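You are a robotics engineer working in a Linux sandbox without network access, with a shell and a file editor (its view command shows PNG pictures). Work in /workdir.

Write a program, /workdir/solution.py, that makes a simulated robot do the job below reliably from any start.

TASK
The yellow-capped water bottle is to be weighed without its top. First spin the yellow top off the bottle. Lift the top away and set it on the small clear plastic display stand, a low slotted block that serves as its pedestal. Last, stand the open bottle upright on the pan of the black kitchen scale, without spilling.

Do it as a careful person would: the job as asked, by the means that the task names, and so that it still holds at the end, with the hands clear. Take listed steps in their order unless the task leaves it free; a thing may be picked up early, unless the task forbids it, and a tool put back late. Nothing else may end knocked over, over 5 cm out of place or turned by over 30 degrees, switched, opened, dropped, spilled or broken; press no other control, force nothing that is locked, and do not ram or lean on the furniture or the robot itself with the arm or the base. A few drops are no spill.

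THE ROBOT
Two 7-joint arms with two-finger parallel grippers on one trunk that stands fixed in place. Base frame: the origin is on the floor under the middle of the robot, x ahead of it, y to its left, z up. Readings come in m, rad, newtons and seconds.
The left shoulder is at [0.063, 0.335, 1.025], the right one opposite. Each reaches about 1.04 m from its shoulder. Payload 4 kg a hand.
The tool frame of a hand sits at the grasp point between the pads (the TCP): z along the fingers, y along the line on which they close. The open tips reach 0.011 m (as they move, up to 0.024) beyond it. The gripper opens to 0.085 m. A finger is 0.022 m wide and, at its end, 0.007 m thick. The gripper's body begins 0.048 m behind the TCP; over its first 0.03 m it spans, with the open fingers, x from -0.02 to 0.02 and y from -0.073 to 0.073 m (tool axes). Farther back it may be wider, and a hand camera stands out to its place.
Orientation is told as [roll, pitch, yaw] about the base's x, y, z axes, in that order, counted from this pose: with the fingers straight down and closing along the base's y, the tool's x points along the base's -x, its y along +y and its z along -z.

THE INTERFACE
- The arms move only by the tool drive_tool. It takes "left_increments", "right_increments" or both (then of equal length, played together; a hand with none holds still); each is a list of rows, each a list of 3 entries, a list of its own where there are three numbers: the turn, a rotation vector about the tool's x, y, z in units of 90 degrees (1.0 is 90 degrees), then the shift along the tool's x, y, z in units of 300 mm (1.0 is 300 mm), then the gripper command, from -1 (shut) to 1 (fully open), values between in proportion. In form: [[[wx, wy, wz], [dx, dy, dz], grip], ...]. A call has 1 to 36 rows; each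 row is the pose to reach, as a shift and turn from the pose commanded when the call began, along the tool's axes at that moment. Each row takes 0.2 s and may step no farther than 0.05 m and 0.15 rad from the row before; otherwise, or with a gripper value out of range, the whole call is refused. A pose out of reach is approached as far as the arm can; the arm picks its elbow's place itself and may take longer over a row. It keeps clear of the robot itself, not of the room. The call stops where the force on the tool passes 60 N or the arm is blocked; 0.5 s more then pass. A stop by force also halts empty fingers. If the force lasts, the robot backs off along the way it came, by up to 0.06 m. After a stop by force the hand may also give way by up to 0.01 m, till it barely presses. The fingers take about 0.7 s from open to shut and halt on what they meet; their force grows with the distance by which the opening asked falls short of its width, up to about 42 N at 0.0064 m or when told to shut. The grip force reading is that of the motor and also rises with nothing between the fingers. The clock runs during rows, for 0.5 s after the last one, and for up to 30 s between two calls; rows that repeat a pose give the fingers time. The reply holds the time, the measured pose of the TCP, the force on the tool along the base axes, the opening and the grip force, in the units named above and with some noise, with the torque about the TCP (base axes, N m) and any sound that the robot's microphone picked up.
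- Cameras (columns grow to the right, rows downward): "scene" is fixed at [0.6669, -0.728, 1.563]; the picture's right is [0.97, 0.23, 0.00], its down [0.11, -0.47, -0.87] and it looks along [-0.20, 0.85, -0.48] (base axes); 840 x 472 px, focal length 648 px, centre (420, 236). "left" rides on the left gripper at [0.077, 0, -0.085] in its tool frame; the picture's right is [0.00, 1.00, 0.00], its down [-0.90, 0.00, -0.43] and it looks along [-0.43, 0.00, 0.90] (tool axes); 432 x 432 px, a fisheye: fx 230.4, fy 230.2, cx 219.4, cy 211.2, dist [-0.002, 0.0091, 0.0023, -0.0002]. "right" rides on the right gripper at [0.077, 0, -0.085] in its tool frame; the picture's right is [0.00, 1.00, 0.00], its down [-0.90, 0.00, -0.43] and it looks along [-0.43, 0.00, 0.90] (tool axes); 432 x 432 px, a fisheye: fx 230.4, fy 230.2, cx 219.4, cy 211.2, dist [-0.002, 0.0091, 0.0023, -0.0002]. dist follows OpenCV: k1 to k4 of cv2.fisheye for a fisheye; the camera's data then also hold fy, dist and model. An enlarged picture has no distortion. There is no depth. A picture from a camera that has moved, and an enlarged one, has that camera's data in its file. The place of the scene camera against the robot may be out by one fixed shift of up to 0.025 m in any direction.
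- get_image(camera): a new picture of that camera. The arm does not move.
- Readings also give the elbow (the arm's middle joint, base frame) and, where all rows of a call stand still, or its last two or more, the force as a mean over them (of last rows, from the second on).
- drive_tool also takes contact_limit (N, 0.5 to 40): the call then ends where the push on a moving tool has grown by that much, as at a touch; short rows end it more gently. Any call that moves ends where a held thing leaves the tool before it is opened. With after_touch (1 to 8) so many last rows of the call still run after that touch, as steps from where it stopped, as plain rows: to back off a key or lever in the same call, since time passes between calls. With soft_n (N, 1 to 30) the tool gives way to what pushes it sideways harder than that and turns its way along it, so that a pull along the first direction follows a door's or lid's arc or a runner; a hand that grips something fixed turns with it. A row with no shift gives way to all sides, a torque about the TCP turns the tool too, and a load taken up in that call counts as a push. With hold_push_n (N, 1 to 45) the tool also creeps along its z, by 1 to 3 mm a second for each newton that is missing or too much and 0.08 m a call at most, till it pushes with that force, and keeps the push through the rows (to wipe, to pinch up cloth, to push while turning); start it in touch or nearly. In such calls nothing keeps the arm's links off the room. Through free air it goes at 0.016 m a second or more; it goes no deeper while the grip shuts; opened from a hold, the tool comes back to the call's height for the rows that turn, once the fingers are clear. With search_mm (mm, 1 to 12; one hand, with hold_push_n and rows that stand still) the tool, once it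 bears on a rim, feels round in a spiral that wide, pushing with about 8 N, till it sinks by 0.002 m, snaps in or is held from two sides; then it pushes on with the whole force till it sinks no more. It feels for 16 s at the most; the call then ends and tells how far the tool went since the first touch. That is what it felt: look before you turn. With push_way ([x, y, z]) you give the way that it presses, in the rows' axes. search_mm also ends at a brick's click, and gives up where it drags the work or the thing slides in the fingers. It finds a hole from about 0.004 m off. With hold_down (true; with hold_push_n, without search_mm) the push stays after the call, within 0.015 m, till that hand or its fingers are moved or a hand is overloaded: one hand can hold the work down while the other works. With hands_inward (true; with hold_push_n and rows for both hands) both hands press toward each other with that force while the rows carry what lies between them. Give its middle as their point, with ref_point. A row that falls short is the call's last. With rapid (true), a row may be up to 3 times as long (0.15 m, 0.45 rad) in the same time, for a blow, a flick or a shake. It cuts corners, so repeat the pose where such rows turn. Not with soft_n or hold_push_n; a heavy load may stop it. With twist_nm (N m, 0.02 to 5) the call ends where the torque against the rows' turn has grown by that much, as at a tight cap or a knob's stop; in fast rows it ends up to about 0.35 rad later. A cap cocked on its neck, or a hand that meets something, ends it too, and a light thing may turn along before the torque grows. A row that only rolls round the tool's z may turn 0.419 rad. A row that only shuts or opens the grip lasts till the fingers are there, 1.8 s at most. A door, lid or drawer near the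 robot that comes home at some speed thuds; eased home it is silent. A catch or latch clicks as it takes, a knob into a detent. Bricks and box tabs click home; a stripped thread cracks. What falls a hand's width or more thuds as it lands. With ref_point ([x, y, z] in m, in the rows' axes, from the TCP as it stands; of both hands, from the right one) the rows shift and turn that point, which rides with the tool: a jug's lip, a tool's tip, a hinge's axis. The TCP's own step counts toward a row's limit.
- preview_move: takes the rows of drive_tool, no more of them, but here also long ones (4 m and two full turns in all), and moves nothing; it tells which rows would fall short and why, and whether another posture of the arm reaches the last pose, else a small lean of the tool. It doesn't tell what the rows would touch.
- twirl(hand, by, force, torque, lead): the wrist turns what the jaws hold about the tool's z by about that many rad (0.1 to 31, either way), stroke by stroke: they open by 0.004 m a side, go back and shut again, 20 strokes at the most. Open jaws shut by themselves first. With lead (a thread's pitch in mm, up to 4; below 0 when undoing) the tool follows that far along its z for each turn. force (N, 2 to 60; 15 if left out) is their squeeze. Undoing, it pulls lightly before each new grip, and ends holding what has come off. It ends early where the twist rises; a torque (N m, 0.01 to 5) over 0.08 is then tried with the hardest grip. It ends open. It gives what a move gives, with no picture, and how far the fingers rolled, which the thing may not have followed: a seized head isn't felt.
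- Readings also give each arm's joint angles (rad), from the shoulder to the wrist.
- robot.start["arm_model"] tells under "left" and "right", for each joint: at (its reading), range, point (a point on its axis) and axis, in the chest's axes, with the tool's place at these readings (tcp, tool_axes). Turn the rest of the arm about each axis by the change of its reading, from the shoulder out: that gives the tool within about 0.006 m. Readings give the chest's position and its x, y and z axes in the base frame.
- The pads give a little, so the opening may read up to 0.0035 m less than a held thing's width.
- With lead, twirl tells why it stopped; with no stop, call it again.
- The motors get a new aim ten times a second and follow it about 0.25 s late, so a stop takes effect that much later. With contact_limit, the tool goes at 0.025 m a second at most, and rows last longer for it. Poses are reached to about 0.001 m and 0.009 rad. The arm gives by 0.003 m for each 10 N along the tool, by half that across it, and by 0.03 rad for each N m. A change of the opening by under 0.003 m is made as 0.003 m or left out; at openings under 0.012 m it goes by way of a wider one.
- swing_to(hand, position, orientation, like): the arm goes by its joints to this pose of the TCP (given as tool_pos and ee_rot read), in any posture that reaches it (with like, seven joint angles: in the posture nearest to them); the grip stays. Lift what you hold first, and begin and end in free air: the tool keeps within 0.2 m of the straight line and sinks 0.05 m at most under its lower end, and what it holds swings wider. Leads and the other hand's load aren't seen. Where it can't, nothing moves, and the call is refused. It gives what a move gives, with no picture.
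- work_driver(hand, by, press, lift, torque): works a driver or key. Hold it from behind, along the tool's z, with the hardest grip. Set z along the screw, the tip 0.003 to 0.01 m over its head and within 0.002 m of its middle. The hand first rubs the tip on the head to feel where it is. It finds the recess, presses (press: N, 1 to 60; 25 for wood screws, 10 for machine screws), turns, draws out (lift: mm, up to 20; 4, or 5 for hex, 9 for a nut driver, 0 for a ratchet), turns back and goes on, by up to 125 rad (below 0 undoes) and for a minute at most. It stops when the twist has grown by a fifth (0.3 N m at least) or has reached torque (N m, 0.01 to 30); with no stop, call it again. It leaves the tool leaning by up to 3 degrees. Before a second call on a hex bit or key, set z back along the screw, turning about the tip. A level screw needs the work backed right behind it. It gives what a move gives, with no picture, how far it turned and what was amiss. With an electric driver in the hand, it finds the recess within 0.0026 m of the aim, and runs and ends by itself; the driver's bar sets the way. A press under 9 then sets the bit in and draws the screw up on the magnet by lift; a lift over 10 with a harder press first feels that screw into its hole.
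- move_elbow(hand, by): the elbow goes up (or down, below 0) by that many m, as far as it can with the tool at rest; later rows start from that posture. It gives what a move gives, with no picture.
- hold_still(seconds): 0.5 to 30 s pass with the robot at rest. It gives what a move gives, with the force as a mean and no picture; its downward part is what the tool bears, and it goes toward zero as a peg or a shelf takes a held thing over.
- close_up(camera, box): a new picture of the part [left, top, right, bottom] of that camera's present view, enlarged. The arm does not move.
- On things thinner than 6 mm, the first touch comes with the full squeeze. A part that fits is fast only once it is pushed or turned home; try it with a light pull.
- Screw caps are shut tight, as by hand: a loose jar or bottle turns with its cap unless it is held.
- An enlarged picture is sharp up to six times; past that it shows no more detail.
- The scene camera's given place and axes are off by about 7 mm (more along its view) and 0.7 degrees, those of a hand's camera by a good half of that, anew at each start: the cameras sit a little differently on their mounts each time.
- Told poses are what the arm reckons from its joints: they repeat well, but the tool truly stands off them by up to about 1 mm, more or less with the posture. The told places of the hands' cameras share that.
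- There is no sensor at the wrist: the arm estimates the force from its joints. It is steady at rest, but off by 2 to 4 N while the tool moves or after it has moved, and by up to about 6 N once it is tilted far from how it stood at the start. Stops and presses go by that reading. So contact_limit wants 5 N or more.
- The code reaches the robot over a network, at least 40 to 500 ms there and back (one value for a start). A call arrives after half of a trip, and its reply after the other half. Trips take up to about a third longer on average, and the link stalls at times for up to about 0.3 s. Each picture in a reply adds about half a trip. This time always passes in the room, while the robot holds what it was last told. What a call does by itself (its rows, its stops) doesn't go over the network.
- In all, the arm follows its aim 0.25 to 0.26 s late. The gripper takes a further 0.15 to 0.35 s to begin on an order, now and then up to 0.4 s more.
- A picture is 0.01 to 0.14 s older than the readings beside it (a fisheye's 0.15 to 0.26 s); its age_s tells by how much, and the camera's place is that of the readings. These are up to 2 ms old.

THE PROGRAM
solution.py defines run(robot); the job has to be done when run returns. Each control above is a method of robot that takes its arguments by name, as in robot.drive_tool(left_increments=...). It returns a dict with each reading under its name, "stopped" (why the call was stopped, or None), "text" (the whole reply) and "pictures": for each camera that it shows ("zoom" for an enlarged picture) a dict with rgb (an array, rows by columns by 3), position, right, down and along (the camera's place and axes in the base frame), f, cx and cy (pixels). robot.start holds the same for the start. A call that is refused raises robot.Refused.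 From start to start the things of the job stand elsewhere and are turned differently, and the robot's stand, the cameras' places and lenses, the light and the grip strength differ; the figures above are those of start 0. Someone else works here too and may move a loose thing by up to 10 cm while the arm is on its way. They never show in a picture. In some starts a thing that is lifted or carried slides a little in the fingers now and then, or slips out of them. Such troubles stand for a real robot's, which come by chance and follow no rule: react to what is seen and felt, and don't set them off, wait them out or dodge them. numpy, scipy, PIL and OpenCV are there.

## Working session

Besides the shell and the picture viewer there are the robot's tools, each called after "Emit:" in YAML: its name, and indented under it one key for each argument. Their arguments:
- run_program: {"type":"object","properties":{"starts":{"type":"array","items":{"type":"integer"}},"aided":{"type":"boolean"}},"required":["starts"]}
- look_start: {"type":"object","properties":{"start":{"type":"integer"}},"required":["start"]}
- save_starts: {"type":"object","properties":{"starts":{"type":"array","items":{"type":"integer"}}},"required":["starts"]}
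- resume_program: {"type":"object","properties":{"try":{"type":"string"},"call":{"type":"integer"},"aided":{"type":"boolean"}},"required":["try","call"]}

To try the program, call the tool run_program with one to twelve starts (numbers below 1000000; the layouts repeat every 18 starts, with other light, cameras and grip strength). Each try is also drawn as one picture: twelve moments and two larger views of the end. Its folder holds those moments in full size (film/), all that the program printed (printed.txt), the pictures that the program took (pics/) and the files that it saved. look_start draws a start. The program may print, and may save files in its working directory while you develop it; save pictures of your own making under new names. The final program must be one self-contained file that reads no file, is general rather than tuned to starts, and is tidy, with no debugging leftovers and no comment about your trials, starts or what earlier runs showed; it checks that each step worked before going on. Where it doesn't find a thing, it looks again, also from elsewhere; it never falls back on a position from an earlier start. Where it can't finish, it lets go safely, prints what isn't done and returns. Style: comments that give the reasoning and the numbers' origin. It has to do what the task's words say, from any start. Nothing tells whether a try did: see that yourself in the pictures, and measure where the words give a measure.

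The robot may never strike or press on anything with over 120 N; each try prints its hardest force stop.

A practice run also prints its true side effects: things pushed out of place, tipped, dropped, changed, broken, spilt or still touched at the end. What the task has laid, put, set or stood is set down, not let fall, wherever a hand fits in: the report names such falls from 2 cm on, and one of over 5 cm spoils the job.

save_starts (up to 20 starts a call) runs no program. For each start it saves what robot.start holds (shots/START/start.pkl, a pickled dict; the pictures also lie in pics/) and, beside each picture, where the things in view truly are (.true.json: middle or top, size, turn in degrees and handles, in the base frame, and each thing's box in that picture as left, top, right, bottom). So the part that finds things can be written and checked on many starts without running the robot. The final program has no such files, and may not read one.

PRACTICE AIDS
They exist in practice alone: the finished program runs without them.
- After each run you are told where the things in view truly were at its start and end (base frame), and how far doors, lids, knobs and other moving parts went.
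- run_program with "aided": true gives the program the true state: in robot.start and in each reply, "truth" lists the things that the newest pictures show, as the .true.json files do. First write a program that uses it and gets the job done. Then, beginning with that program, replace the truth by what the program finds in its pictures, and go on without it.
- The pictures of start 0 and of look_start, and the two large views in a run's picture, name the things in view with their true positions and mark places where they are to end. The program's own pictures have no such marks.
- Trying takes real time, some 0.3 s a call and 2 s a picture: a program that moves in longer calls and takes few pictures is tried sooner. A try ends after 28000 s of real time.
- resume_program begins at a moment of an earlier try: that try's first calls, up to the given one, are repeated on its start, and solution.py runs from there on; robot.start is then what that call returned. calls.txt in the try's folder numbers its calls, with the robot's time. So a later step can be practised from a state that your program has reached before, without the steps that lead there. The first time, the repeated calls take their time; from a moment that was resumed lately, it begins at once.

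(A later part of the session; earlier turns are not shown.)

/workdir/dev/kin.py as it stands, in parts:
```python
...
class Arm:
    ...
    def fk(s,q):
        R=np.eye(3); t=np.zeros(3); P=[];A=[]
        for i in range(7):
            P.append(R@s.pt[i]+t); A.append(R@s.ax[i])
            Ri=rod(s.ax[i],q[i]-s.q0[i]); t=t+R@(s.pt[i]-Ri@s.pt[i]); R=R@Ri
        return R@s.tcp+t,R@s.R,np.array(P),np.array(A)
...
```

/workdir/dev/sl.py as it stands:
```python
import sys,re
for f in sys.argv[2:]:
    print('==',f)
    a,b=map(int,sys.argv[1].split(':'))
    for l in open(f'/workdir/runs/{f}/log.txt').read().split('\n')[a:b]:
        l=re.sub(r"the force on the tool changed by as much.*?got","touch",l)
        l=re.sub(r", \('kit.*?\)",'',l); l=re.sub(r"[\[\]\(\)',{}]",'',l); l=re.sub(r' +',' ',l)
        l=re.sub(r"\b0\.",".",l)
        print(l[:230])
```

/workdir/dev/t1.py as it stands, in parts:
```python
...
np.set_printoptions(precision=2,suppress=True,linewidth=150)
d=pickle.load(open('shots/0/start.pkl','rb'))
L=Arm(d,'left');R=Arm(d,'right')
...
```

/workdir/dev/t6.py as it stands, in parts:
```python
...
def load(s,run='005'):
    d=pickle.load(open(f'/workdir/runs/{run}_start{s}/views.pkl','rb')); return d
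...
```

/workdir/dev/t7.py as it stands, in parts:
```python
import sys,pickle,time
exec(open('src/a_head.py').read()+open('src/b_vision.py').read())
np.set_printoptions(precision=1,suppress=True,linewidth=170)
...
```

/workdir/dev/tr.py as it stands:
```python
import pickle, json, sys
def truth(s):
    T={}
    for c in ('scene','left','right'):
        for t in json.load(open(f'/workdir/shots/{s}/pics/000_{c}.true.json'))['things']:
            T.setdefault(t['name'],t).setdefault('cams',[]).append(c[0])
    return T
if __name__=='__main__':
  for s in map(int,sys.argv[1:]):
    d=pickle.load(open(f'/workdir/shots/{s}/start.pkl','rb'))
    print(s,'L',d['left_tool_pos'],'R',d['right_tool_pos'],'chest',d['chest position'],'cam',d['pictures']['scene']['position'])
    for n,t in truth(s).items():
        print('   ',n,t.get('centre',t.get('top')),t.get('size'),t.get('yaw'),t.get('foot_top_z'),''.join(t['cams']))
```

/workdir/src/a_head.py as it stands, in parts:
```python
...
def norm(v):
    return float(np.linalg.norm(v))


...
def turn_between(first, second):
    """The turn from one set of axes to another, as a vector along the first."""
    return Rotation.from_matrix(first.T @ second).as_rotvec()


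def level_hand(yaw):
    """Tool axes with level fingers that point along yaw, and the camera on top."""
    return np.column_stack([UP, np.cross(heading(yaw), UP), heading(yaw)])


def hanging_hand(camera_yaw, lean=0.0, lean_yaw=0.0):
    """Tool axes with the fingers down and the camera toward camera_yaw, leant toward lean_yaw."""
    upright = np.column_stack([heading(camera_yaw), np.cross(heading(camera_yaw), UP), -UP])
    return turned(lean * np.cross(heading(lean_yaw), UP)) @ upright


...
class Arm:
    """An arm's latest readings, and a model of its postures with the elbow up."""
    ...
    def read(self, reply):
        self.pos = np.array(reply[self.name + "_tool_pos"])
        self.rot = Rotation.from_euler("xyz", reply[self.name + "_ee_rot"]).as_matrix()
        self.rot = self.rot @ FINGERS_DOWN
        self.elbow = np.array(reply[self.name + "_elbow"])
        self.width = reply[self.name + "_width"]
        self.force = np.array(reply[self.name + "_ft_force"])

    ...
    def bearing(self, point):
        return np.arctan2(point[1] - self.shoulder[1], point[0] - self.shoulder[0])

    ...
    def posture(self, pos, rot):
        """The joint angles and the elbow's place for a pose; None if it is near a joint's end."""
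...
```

```bash
cd /workdir; cat solution.py; echo -----; python3 dev/tr.py 0 3 5 6 7 8 17; echo; python3 dev/sl.py 0:60 004_start3
```

```text
import numpy as np, cv2, pickle
from scipy.spatial.transform import Rotation as Rot
R0=np.diag([-1.,1,-1])
def rotm(e): return Rot.from_euler('xyz',e).as_matrix()@R0
def eul(R): return Rot.from_matrix(R@R0).as_euler('xyz')
class Bot:
    def __init__(s,robot):
        s.r=robot; s.last=robot.start; s.grip={'left':1.,'right':1.}
    def upd(s,r):
        if 'left_tool_pos' in r: s.last=r
        return r
    def pose(s,h): return np.array(s.last[h+'_tool_pos']),rotm(s.last[h+'_ee_rot'])
    def move(s,h,p=None,R=None,step=0.04,ang=0.13,grip=None,**kw):
        if grip is not None: s.grip[h]=grip
        for _ in range(2):
            p0,Ra=s.pose(h)
            p1=p0 if p is None else np.array(p,float); R1=Ra if R is None else R
            d=Ra.T@(p1-p0); w=Rot.from_matrix(Ra.T@R1).as_rotvec()
            n=int(max(np.ceil(np.linalg.norm(d)/step),np.ceil(np.linalg.norm(w)/ang),1))
            rows=[[list(w*k/n/(np.pi/2)),list(d*k/n/0.3),s.grip[h]] for k in range(1,min(n,36)+1)]
            r=s.upd(s.r.drive_tool(**{h+'_increments':rows},**kw))
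            if n<=36 or r['stopped']: break
        return r
def T(r,name):
    for t in r['truth']:
        if t['name']==name: return t
def rod(a,t):
    K=np.array([[0,-a[2],a[1]],[a[2],0,-a[0]],[-a[1],a[0],0]])
    return np.eye(3)+np.sin(t)*K+(1-np.cos(t))*K@K
class Arm:
    def __init__(s,start,h):
        m=start['arm_model'][h]; C=np.array(start['chest axes']).T; c=np.array(start['chest position'])
        s.q0=np.array(m['at']); s.lim=np.array(m['range']); s.pt=np.array(m['point'])@C.T+c
        s.ax=np.array(m['axis'])@C.T; s.ax/=np.linalg.norm(s.ax,axis=1)[:,None]
        s.tcp=C@m['tcp']+c; s.R=C@np.array(m['tool_axes']).T; s.sh=s.pt[1]
    def fk(s,q):
        R=np.eye(3); t=np.zeros(3); P=[];A=[]
        for i in range(7):
            P.append(R@s.pt[i]+t); A.append(R@s.ax[i])
            Ri=rod(s.ax[i],q[i]-s.q0[i]); t=t+R@(s.pt[i]-Ri@s.pt[i]); R=R@Ri
        return R@s.tcp+t,R@s.R,np.array(P),np.array(A)
    def ik(s,p,R,seed):
        q=np.array(seed,float); free=[0,1,3,4,5,6]
        for it in range(60):
            t,Rt,P,A=s.fk(q)
            e=np.r_[p-t,0.3*Rot.from_matrix(R@Rt.T).as_rotvec()]
            if np.linalg.norm(e)<3e-4: return q
            J=np.r_[np.cross(A,t-P).T,0.3*A.T][:,free]
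            d=np.linalg.solve(J.T@J+1e-4*np.eye(6),J.T@e)
            q[free]+=d*min(1,0.4/np.abs(d).max()); q=np.clip(q,s.lim[:,0],s.lim[:,1])
        return None
def side(yaw):
    z=np.array([np.cos(yaw),np.sin(yaw),0]); x=np.array([0,0,1.]); return np.c_[x,np.cross(z,x),z]
def down(yaw,tilt=0.):
    return Rot.from_euler('ZY',[yaw,-tilt]).as_matrix()@R0
def run(robot):
    import warnings; warnings.simplefilter('ignore')
    b=Bot(robot); A={h:Arm(robot.start,h) for h in('left','right')}
    sg={'left':1,'right':-1}; out=[]
    def azi(h,p): return np.arctan2(p[1]-A[h].sh[1],p[0]-A[h].sh[0])
    def keep(tag,h,pic):
        out.append(dict(tag=tag,hand=h,pic=pic,state={k:v for k,v in b.last.items() if k not in('pictures','text')}))
    def swing(h,p,R,q7):
        q=A[h].ik(np.array(p),R,[-sg[h]*azi(h,p),0.3,0,1.2,0,1.5,q7])
        if q is None: print('no ik',h,p); return False
        b.upd(robot.swing_to(hand=h,position=list(p),orientation=list(eul(R)),like=list(q))); return True
    def shot(tag,h): keep(tag,h,robot.get_image(camera=h)['pictures'][h])
    half=rod([0,0,1],np.pi)
    for h in A: keep('start',h,robot.start['pictures'][h])
    keep('start','scene',robot.start['pictures']['scene'])
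    park={h:([0.40,0.30*sg[h],1.26],down(-0.35*sg[h],0.40)@half) for h in A}
    for h in A: swing(h,*park[h],0)
    for h in A: shot('park',h)
    for h in A:
        swing(h,[0.56,0.10*sg[h],1.23],down(-0.25*sg[h],0.40)@half,0); shot('mid',h)
        swing(h,*park[h],0)
    st=np.array(T(robot.start,'slotted display stand')['centre'])
    h='left'; p=np.r_[st[:2],1.22]; d=np.linalg.norm(p[:2]-A[h].sh[:2]); u=(p-A[h].sh)*[1,1,0]/d
    bo=np.array(T(robot.start,'lid')['centre'])
    if np.linalg.norm(bo[:2]-st[:2])>0.2:
        R=down(azi(h,p))@half
        if swing(h,np.r_[(p-u*max(0.05,d-0.48))[:2],1.18],R,0):
            b.move(h,np.r_[(p-u*max(0.05,d-0.64))[:2],1.01],R,grip=-0.25); shot('hover',h)
            keep('hoverz',h,robot.close_up(camera=h,box=[130,70,310,250])['pictures']['zoom'])
    pickle.dump(dict(views=out,start={k:v for k,v in robot.start.items() if k!='pictures'}),open('views.pkl','wb'))
-----
0 L [0.3576, 0.1164, 1.234] R [0.3551, -0.1245, 1.2339] chest [-0.0, 0.0001, 1.0249] cam [ 0.6669 -0.728   1.563 ]
    water bottle [0.423, -0.115, 1.016] [0.064, 0.064, 0.213] 149.0 [0.91, 1.123] slr
    lid [0.423, -0.115, 1.12] [0.032, 0.032, 0.013] 149.0 [1.113, 1.126] slr
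    slotted display stand [0.525, 0.177, 0.917] [0.062, 0.05, 0.014] 140.0 [0.91, 0.924] slr
    kitchen scale pan [0.846, 0.105, 0.928] [0.146, 0.14] -90.0 None slr
    ink pad [0.558, -0.23, 0.918] [0.11, 0.144, 0.016] -90.0 [0.91, 0.926] slr
    index card [0.52, 0.37, 0.911] [0.127, 0.076, 0.002] 180.0 [0.91, 0.912] slr
3 L [0.3564, 0.1187, 1.2561] R [0.3525, -0.1324, 1.2342] chest [-0.0003, 0.0001, 1.0246] cam [ 0.5808 -0.6145  1.6858]
    water bottle [0.484, -0.121, 1.016] [0.064, 0.064, 0.213] 64.0 [0.91, 1.123] slr
    lid [0.484, -0.121, 1.12] [0.032, 0.032, 0.013] 64.0 [1.113, 1.126] slr
    slotted display stand [0.446, 0.133, 0.917] [0.062, 0.05, 0.014] 172.0 [0.91, 0.924] slr
    kitchen scale pan [0.743, 0.13, 0.928] [0.146, 0.14] -90.0 None slr
    ink pad [0.558, -0.28, 0.918] [0.11, 0.144, 0.016] -90.0 [0.91, 0.926] slr
    index card [0.52, 0.32, 0.911] [0.127, 0.076, 0.002] 180.0 [0.91, 0.912] slr
    kitchen scale tare button [0.639, 0.075, 0.929] None None None slr
5 L [0.3631, 0.101, 1.234] R [0.3285, -0.1831, 1.234] chest [-0.0001, -0.0001, 1.025] cam [0.3918 0.5416 1.762 ]
    water bottle [0.754, -0.129, 1.016] [0.064, 0.064, 0.213] -106.0 [0.91, 1.123] slr
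    lid [0.754, -0.129, 1.12] [0.032, 0.032, 0.013] -106.0 [1.113, 1.126] slr
    slotted display stand [0.705, 0.0, 0.917] [0.062, 0.05, 0.014] -19.0 [0.91, 0.924] slr
    kitchen scale pan [0.846, 0.159, 0.928] [0.146, 0.14] -90.0 None slr
    index card [0.52, 0.27, 0.911] [0.127, 0.076, 0.002] 180.0 [0.91, 0.912] slr
    ink pad [0.558, -0.33, 0.918] [0.11, 0.144, 0.016] -90.0 [0.91, 0.926] slr
6 L [0.3487, 0.1408, 1.2341] R [0.3106, -0.5739, 1.2339] chest [0.0001, 0.0001, 1.0249] cam [ 0.4577 -0.8765  1.7473]
    water bottle [0.668, -0.148, 1.016] [0.064, 0.064, 0.213] 16.0 [0.91, 1.123] slr
    lid [0.668, -0.148, 1.12] [0.032, 0.032, 0.013] 16.0 [1.113, 1.126] slr
    slotted display stand [0.695, 0.254, 0.917] [0.062, 0.05, 0.014] -171.0 [0.91, 0.924] slr
    kitchen scale pan [0.898, 0.13, 0.928] [0.146, 0.14] -90.0 None slr
    microfibre cloth [0.529, -0.602, 0.913] None None None slr
    index card [0.52, 0.32, 0.911] [0.127, 0.076, 0.002] 180.0 [0.91, 0.912] slr
7 L [0.35, 0.1389, 1.2343] R [0.2997, -0.5852, 1.2341] chest [0.0, -0.0, 1.0248] cam [ 0.5281 -0.7894  1.9299]
    water bottle [0.707, -0.131, 1.016] [0.064, 0.064, 0.213] 53.0 [0.91, 1.123] slr
    lid [0.707, -0.131, 1.12] [0.032, 0.032, 0.013] 53.0 [1.113, 1.126] slr
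    slotted display stand [0.518, -0.045, 0.917] [0.062, 0.05, 0.014] 140.0 [0.91, 0.924] slr
    kitchen scale pan [0.896, 0.216, 0.928] [0.146, 0.14] -90.0 None slr
    microfibre cloth [0.579, -0.602, 0.913] None None None slr
    index card [0.57, 0.32, 0.911] [0.127, 0.076, 0.002] 180.0 [0.91, 0.912] slr
8 L [0.3421, 0.1547, 1.2338] R [0.3466, -0.1452, 1.2341] chest [0.0, 0.0001, 1.025] cam [0.867  0.5954 1.6882]
    water bottle [0.76, -0.072, 1.016] [0.064, 0.064, 0.213] 47.0 [0.91, 1.123] slr
    lid [0.76, -0.072, 1.12] [0.032, 0.032, 0.013] 47.0 [1.113, 1.126] slr
    slotted display stand [0.637, 0.034, 0.917] [0.062, 0.05, 0.014] -2.0 [0.91, 0.924] slr
    kitchen scale pan [0.852, 0.13, 0.928] [0.146, 0.14] -90.0 None slr
    ink pad [0.608, -0.28, 0.918] [0.11, 0.144, 0.016] -90.0 [0.91, 0.926] slr
    index card [0.57, 0.32, 0.911] [0.127, 0.076, 0.002] 180.0 [0.91, 0.912] slr
17 L [0.3336, 0.1746, 1.2332] R [0.3576, -0.1171, 1.2339] chest [0.0001, 0.0, 1.025] cam [ 0.0849 -0.5236  1.456 ]
    water bottle [0.478, -0.089, 1.016] [0.064, 0.064, 0.213] -91.0 [0.91, 1.123] slr
    lid [0.478, -0.089, 1.12] [0.032, 0.032, 0.013] -91.0 [1.113, 1.126] slr
    slotted display stand [0.562, 0.244, 0.917] [0.062, 0.05, 0.014] -81.0 [0.91, 0.924] slr
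    kitchen scale pan [0.747, 0.13, 0.928] [0.146, 0.14] -90.0 None slr
    index card [0.57, 0.32, 0.911] [0.127, 0.076, 0.002] 180.0 [0.91, 0.912] slr
    ink pad [0.608, -0.28, 0.918] [0.11, 0.144, 0.016] -90.0 [0.91, 0.926] slr
    kitchen scale tare button [0.643, 0.075, 0.929] None None None slr

== 004_start3
swing 8.2 r .3495 -.4499 1.2498 w .0853 Fz .5 | wat .484 -.121 1.016 0 lid .484 -.121 1.12 0 slo .446 .133 .917 0 -.2 . .2 1.2 -. 1.9 . 
swing 17.2 l .4161 -.0477 1.22 w .0853 Fz -.2 | wat .484 -.121 1.016 0 lid .484 -.121 1.12 0 slo .446 .133 .917 0 .7 -. -.1 2.4 .1 -.8 -. 
low 19.1 l .4155 -.0482 1.1425 w .0853 Fz -2.6 left hand out of reach approached as far as the arm can: row 3 row 3: joint 4 at its end 1 is at the shoulder; short by .032 m and .0 rad | wat .484 -.121 1.016 0 lid .484 -.121 1.12 
low2 20.6 l .4161 -.0481 1.1379 w .0853 Fz -2.4 left hand out of reach approached as far as the arm can: row 1 row 1: joint 4 at its end 1 is at the shoulder; short by .031 m and .0 rad | wat .484 -.121 1.016 0 lid .484 -.121 1.12
low2 22.0 l .4162 -.0479 1.1353 w .0853 Fz -1.5 left hand out of reach approached as far as the arm can: row 1 row 1: joint 4 at its end 1 is at the shoulder; short by .032 m and .0 rad | wat .484 -.121 1.016 0 lid .484 -.121 1.12
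in 24.6 l .4806 -.1188 .9998 w .0853 Fz -1.0 | wat .484 -.121 1.016 0 lid .484 -.121 1.12 0 slo .446 .133 .917 0 .3 1. -.6 2.3 .1 -1.6 .5
shut 26.9 l .4808 -.1181 .9998 w .0589 Fz -1.0 | wat .485 -.121 1.016 0 lid .485 -.121 1.12 0 slo .446 .133 .917 0 .3 1. -.6 2.3 .1 -1.6 .5
lift 28.5 l .4809 -.1184 1.0351 w .0589 Fz -6.3 | wat .485 -.122 1.052 0 lid .485 -.122 1.155 0 slo .446 .133 .917 0 .3 .8 -.7 2.3 . -1.5 .5
carry 29.6 l .4767 -.1373 1.0348 w .0589 Fz -4.9 | wat .481 -.141 1.052 0 lid .481 -.141 1.155 0 slo .446 .133 .917 0 .3 .8 -.7 2.3 .1 -1.4 .5
carry 30.8 l .4711 -.1583 1.0347 w .0589 Fz -7.2 | wat .475 -.162 1.051 0 lid .475 -.162 1.155 0 slo .446 .133 .917 0 .3 .9 -.7 2.2 .1 -1.4 .5
carry 32.0 l .4683 -.1763 1.0359 w .0589 Fz -5.5 | wat .472 -.18 1.052 0 lid .473 -.18 1.156 0 slo .446 .133 .917 0 .4 .9 -.7 2.2 -. -1.4 .5
set 34.9 l .4675 -.1773 1.0 w .0589 Fz -6.2 stopped: "stopped in row 10 left hand: touch" | wat .472 -.181 1.017 0 lid .472 -.181 1.12 0 slo .446 .133 .917 0 .4 1. -.6 2.2 .1 -1.5 .5
over 38.0 r .4718 -.1816 1.1912 w .0853 Fz .1 | wat .472 -.181 1.017 0 lid .472 -.181 1.12 0 slo .446 .133 .917 0 .2 .3 -.2 1. .1 1.8 -. 
on 40.2 r .4725 -.18 1.1368 w .0512 Fz .7 | wat .472 -.181 1.017 0 lid .472 -.181 1.12 0 slo .446 .133 .917 0 .2 .3 -.2 1.2 .1 1.6 -. 
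twirl 67.2 r .4717 -.1815 1.1445 w .0316 Fz .4 stopped: it has come off its thread and is still held fingers rolled: -6.109 strokes: 3 | wat .472 -.181 1.017 0 lid .472 -.181 1.128 0 slo .446 .133 .917 0 -.1 .4 -.7 1.2 .3 1.7 2.8
up 68.8 r .472 -.1817 1.1745 w .0316 Fz .5 | wat .472 -.181 1.017 0 lid .472 -.181 1.158 0 slo .446 .133 .917 0 -.1 .4 -.7 1.1 .3 1.8 2.8
open 70.2 l .4676 -.1771 1.0005 w .0853 Fz -1.7 | wat .472 -.181 1.016 0 lid .472 -.181 1.158 0 slo .446 .133 .917 0 .4 1. -.6 2.2 .1 -1.4 .5
back 72.0 l .4119 -.1063 .9999 w .0853 Fz -2.4 | wat .472 -.181 1.016 0 lid .472 -.181 1.159 0 slo .446 .133 .917 0 .4 1. -.6 2.5 .1 -1.7 .5
back 73.3 l .4115 -.1066 1.0501 w .0853 Fz -.4 | wat .472 -.181 1.016 0 lid .472 -.181 1.158 0 slo .446 .133 .917 0 .4 .8 -.7 2.5 -. -1.6 .5
back 74.9 l .4223 -.0759 1.0528 w .0853 Fz -1.4 left hand out of reach approached as far as the arm can: row 1 row 1: joint 4 at its end 1 is at the shoulder; short by .007 m and .017 rad | wat .472 -.181 1.016 0 lid .472 -.181 1.
mid 79.5 r .4578 -.0235 1.1688 w .0316 Fz 1.8 | wat .472 -.181 1.016 0 lid .458 -.024 1.152 0 slo .446 .133 .917 0 .5 .5 -.2 .8 .1 1.8 .2
ost 83.0 r .4479 .1324 .9777 w .0316 Fz 1.1 | wat .472 -.181 1.016 0 lid .448 .132 .961 0 slo .446 .133 .917 0 .8 .8 -.2 .9 .2 1.4 -.1
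ost 84.0 r .4456 .1333 .9651 w .0316 Fz .7 | wat .472 -.181 1.016 0 lid .445 .133 .948 0 slo .446 .133 .917 0 .8 .8 -.2 1. .2 1.4 -.1
put 87.0 r .4459 .1329 .9474 w .0316 Fz .3 stopped: "stopped in row 8 right hand: touch" | wat .472 -.181 1.016 0 lid .445 .133 .931 0 slo .446 .133 .917 0 .8 .8 -.2 1. .2 1.4 -.1
rel 88.4 r .4458 .1329 .9474 w .0552 Fz -.5 | wat .472 -.181 1.016 0 lid .445 .133 .93 0 slo .446 .133 .917 0 .8 .8 -.2 1. .2 1.4 -.1
up 90.2 r .4457 .1334 1.0467 w .0552 Fz 1.4 | wat .472 -.181 1.016 0 lid .445 .133 .93 0 slo .446 .133 .917 0 .8 .8 -.2 .7 .1 1.7 -.1
up 93.3 r .3329 -.0066 1.1995 w .0552 Fz .9 | wat .472 -.181 1.016 0 lid .445 .133 .93 0 slo .446 .133 .917 0 .7 .3 -.3 1. .1 1.8 -. 
park 96.5 r .3485 -.4514 1.25 w .0552 Fz .4 | wat .472 -.181 1.016 0 lid .445 .133 .93 0 slo .446 .133 .917 0 -.1 . .4 1.2 -. 1.9 . 
low 97.5 l .4097 -.1033 1.0502 w .0853 Fz -1.0 | wat .472 -.181 1.016 0 lid .445 .133 .93 0 slo .446 .133 .917 0 .2 .9 -.9 2.5 -. -1.6 .7
low 98.8 l .4096 -.1018 1.0003 w .0853 Fz -1.8 | wat .472 -.181 1.016 0 lid .445 .133 .93 0 slo .446 .133 .917 0 .3 1.1 -.8 2.5 .1 -1.7 .7
in 100.6 l .4695 -.1779 .9985 w .0853 Fz -1.3 | wat .472 -.181 1.016 0 lid .445 .133 .93 0 slo .446 .133 .917 0 .3 1.1 -.8 2.2 .1 -1.4 .7
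shut 102.7 l .4698 -.1777 .999 w .0589 Fz -.6 | wat .474 -.181 1.017 0 lid .445 .133 .93 0 slo .446 .133 .917 0 .3 1.1 -.8 2.2 .1 -1.4 .7
lift 104.2 l .4696 -.1776 1.0352 w .0589 Fz -6.5 | wat .474 -.181 1.053 0 lid .445 .133 .93 0 slo .446 .133 .917 0 .3 1. -.9 2.2 . -1.3 .7
carry 107.0 l .5591 -.0752 1.0353 w .0589 Fz -6.2 | wat .564 -.076 1.053 0 lid .445 .133 .93 0 slo .446 .133 .917 0 .4 1. -.9 2.1 -.5 -1.8 .7
carry 109.8 l .6495 .0291 1.0354 w .0589 Fz -6.2 | wat .655 .028 1.053 0 lid .445 .133 .93 0 slo .446 .133 .917 0 .1 .9 -.8 2.1 -.3 -1.5 .7
carry 113.3 l .7391 .1299 1.0358 w .0589 Fz -5.9 | wat .744 .13 1.053 0 lid .445 .133 .93 0 slo .446 .133 .917 0 -.2 .9 -.8 2. . -1.2 .6
set 115.5 l .739 .1309 1.0169 w .0589 Fz -5.9 stopped: "stopped in row 6 left hand: touch" | wat .744 .131 1.035 0 lid .445 .133 .93 0 slo .446 .133 .917 0 -.2 1. -.7 2. . -1.3 .6
open 117.6 l .739 .1319 1.016 w .0853 Fz -3.0 | wat .744 .13 1.034 0 lid .445 .133 .93 0 slo .446 .133 .917 0 -.2 1. -.7 2. . -1.3 .6
back 119.4 l .6429 .1613 1.0169 w .0853 Fz -2.2 | wat .744 .13 1.034 0 lid .445 .133 .93 0 slo .446 .133 .917 0 -.3 .9 -.7 2.3 .1 -1.5 .6
```

View /workdir/start0/pics/000_scene.png

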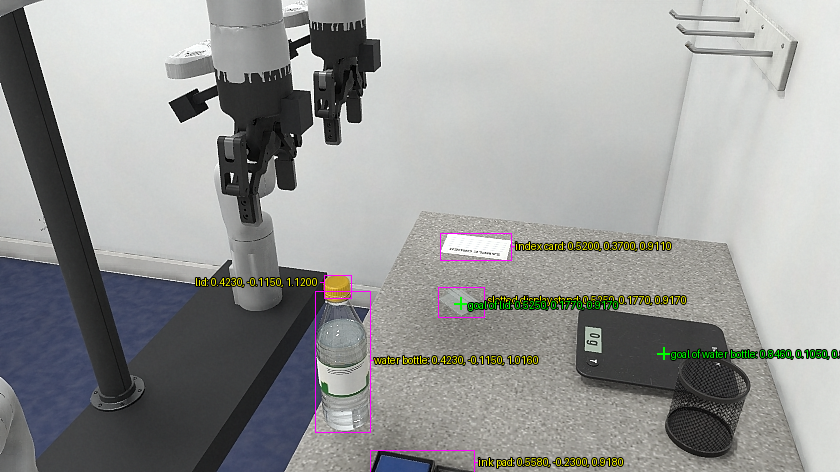

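```bash
cd /workdir; cat > dev/t8.py <<'E'
import pickle,numpy as np
exec(open('dev/base.py').read()); exec(open('dev/kin.py').read().replace('class Arm','class NArm'))
exec(open('src/a_head.py').read())
np.set_printoptions(precision=3,suppress=True,linewidth=170)
st=pickle.load(open('shots/0/start.pkl','rb'))
rng=np.random.default_rng(0)
for h in('left','right'):
    a=Arm(h,st); n=NArm(st,h); print(h,a.shoulder,a.upper,a.fore,a.hand); print(a.limits.T)
    print(a.posture(*a.pose), st[h+'_joint angles'],a.elbow)
    E=[];no=0
    for k in range(400):
        p=np.array([rng.uniform(.4,.8),rng.uniform(-.3,.3),rng.uniform(.95,1.25)])
        R=level_hand(a.bearing(p)+rng.uniform(-1,1)) if k%2 else hanging_hand(rng.uniform(-3,3),rng.uniform(0,.9),a.bearing(p)+rng.uniform(-1,1))
        q=a.posture(p,R)
        if q is None: no+=1; continue
        t,Rt,P,A=n.fk(q[0]); E.append([norm(t-p),norm(turn_between(R,Rt)),norm(P[3]-q[1])])
    print(np.max(E,axis=0),no)
    for z in(.95,.97,1.0,1.14,1.18,1.2,1.24):
        print(z,max(r for r in np.arange(.3,1.1,.005) if a.posture(a.shoulder*[1,1,0]+[r,0,z],hanging_hand(0))).round(3),end=' | ')
    print()
    for z in(1.015,1.035,1.18,1.22,1.27):
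        rs=[r for r in np.arange(.3,1.1,.005) if a.posture(a.shoulder*[1,1,0]+[r,0,z],level_hand(0))]; print(z,min(rs).round(3),max(rs).round(3),end=' | ')
    print()
E
python3 dev/t8.py
```

```text
left [0.063 0.335 1.025] 0.4207924557322292 0.3143762301594597 0.3095000161550909
[[-3.054 -2.199 -3.054  0.035 -3.054 -2.042 -3.054]
 [ 3.054  2.199  3.054  2.531  3.054  2.042  3.054]]
(array([0.638, 0.167, 0.   , 1.067, 0.   , 1.907, 2.504]), array([0.119, 0.293, 1.44 ])) [0.517, 0.171, -0.134, 1.065, 0.024, 1.908, 2.499] [0.124 0.3   1.44 ]
[0.007 0.001 0.007] 102
0.95 0.685 | 0.97 0.675 | 1.0 0.665 | 1.14 0.58 | 1.18 0.53 | 1.2 0.5 | 1.24 0.41 | 
1.015 0.575 1.03 | 1.035 0.575 1.03 | 1.18 0.525 1.015 | 1.22 0.49 0.995 | 1.27 0.415 0.965 | 
right [ 0.063 -0.335  1.025] 0.42074115633574416 0.3144172770905442 0.3095001453957887
[[-3.054 -2.199 -3.054  0.035 -3.054 -2.042 -3.054]
 [ 3.054  2.199  3.054  2.531  3.054  2.042  3.054]]
(array([ 0.623,  0.15 ,  0.   ,  1.089, -0.   ,  1.903,  2.517]), array([ 0.114, -0.298,  1.441])) [0.559, 0.152, -0.061, 1.087, 0.01, 1.904, 2.525] [ 0.116 -0.301  1.441]
[0.007 0.001 0.006] 90
0.95 0.685 | 0.97 0.675 | 1.0 0.665 | 1.14 0.58 | 1.18 0.53 | 1.2 0.5 | 1.24 0.41 | 
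1.015 0.575 1.03 | 1.035 0.575 1.03 | 1.18 0.525 1.015 | 1.22 0.49 0.995 | 1.27 0.415 0.965 | 
```

```bash
cd /workdir; python3 - <<'E'
import pickle
d=pickle.load(open('runs/005_start0/views.pkl','rb'))
for t in d['start']['truth']: print(t)
print(d['views'][3]['state'].keys())
print({k:v for k,v in d['views'][3]['pic'].items() if k!='rgb'})
E
cat runs/004_start3/printed.txt | head -30; ls runs/004_start3 runs/004_start3/film; head -5 runs/004_start3/calls.txt | cut -c1-300
```

```text
{'name': 'water bottle', 'centre': [0.423, -0.115, 1.016], 'size': [0.064, 0.064, 0.213], 'yaw': 149.0, 'tilt': 0, 'foot_top_z': [0.91, 1.123]}
{'name': 'lid', 'centre': [0.423, -0.115, 1.12], 'size': [0.032, 0.032, 0.013], 'yaw': 149.0, 'tilt': 0, 'foot_top_z': [1.113, 1.126]}
{'name': 'slotted display stand', 'centre': [0.525, 0.177, 0.917], 'size': [0.062, 0.05, 0.014], 'yaw': 140.0, 'tilt': 0, 'foot_top_z': [0.91, 0.924]}
{'name': 'kitchen scale pan', 'top': [0.846, 0.105, 0.928], 'size': [0.146, 0.14], 'yaw': -90.0}
{'name': 'ink pad', 'centre': [0.558, -0.23, 0.918], 'size': [0.11, 0.144, 0.016], 'yaw': -90.0, 'tilt': 0, 'foot_top_z': [0.91, 0.926]}
{'name': 'index card', 'centre': [0.52, 0.37, 0.911], 'size': [0.127, 0.076, 0.002], 'yaw': 180.0, 'tilt': 0, 'foot_top_z': [0.91, 0.912]}
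dict_keys(['stopped', 'time_s', 'left_tool_pos', 'left_ee_rot', 'left_ft_force', 'left_wrist_torque', 'left_width', 'left_gripper_force', 'left_joint angles', 'left_elbow', 'right_tool_pos', 'right_ee_rot', 'right_ft_force', 'right_wrist_torque', 'right_width', 'right_gripper_force', 'right_joint angles', 'right_elbow', 'chest position', 'chest axes', 'truth'])
{'position': array([0.4357, 0.2868, 1.3685]), 'right': array([-0.3419, -0.9397, -0.004 ]), 'down': array([-0.9389,  0.3414,  0.0432]), 'along': array([-0.0392,  0.0185, -0.9991]), 'f': 230.4, 'cx': 219.4, 'cy': 211.2, 'fy': 230.2, 'dist': array([-0.002 ,  0.0091,  0.0023, -0.0002]), 'model': 'fisheye', 'age_s': 0.18}
runs/004_start3:
calls.txt
film
film.png
log.txt
pics
printed.txt
solution.py

runs/004_start3/film:
00_0s.png
01_8s.png
02_25s.png
03_30s.png
04_40s.png
05_67s.png
06_79s.png
07_87s.png
08_99s.png
09_104s.png
10_118s.png
11_120s.png
1 8.2 s swing_to
2 17.2 s swing_to
3 19.1 s drive_tool
4 20.6 s drive_tool
5 22.0 s drive_tool
```

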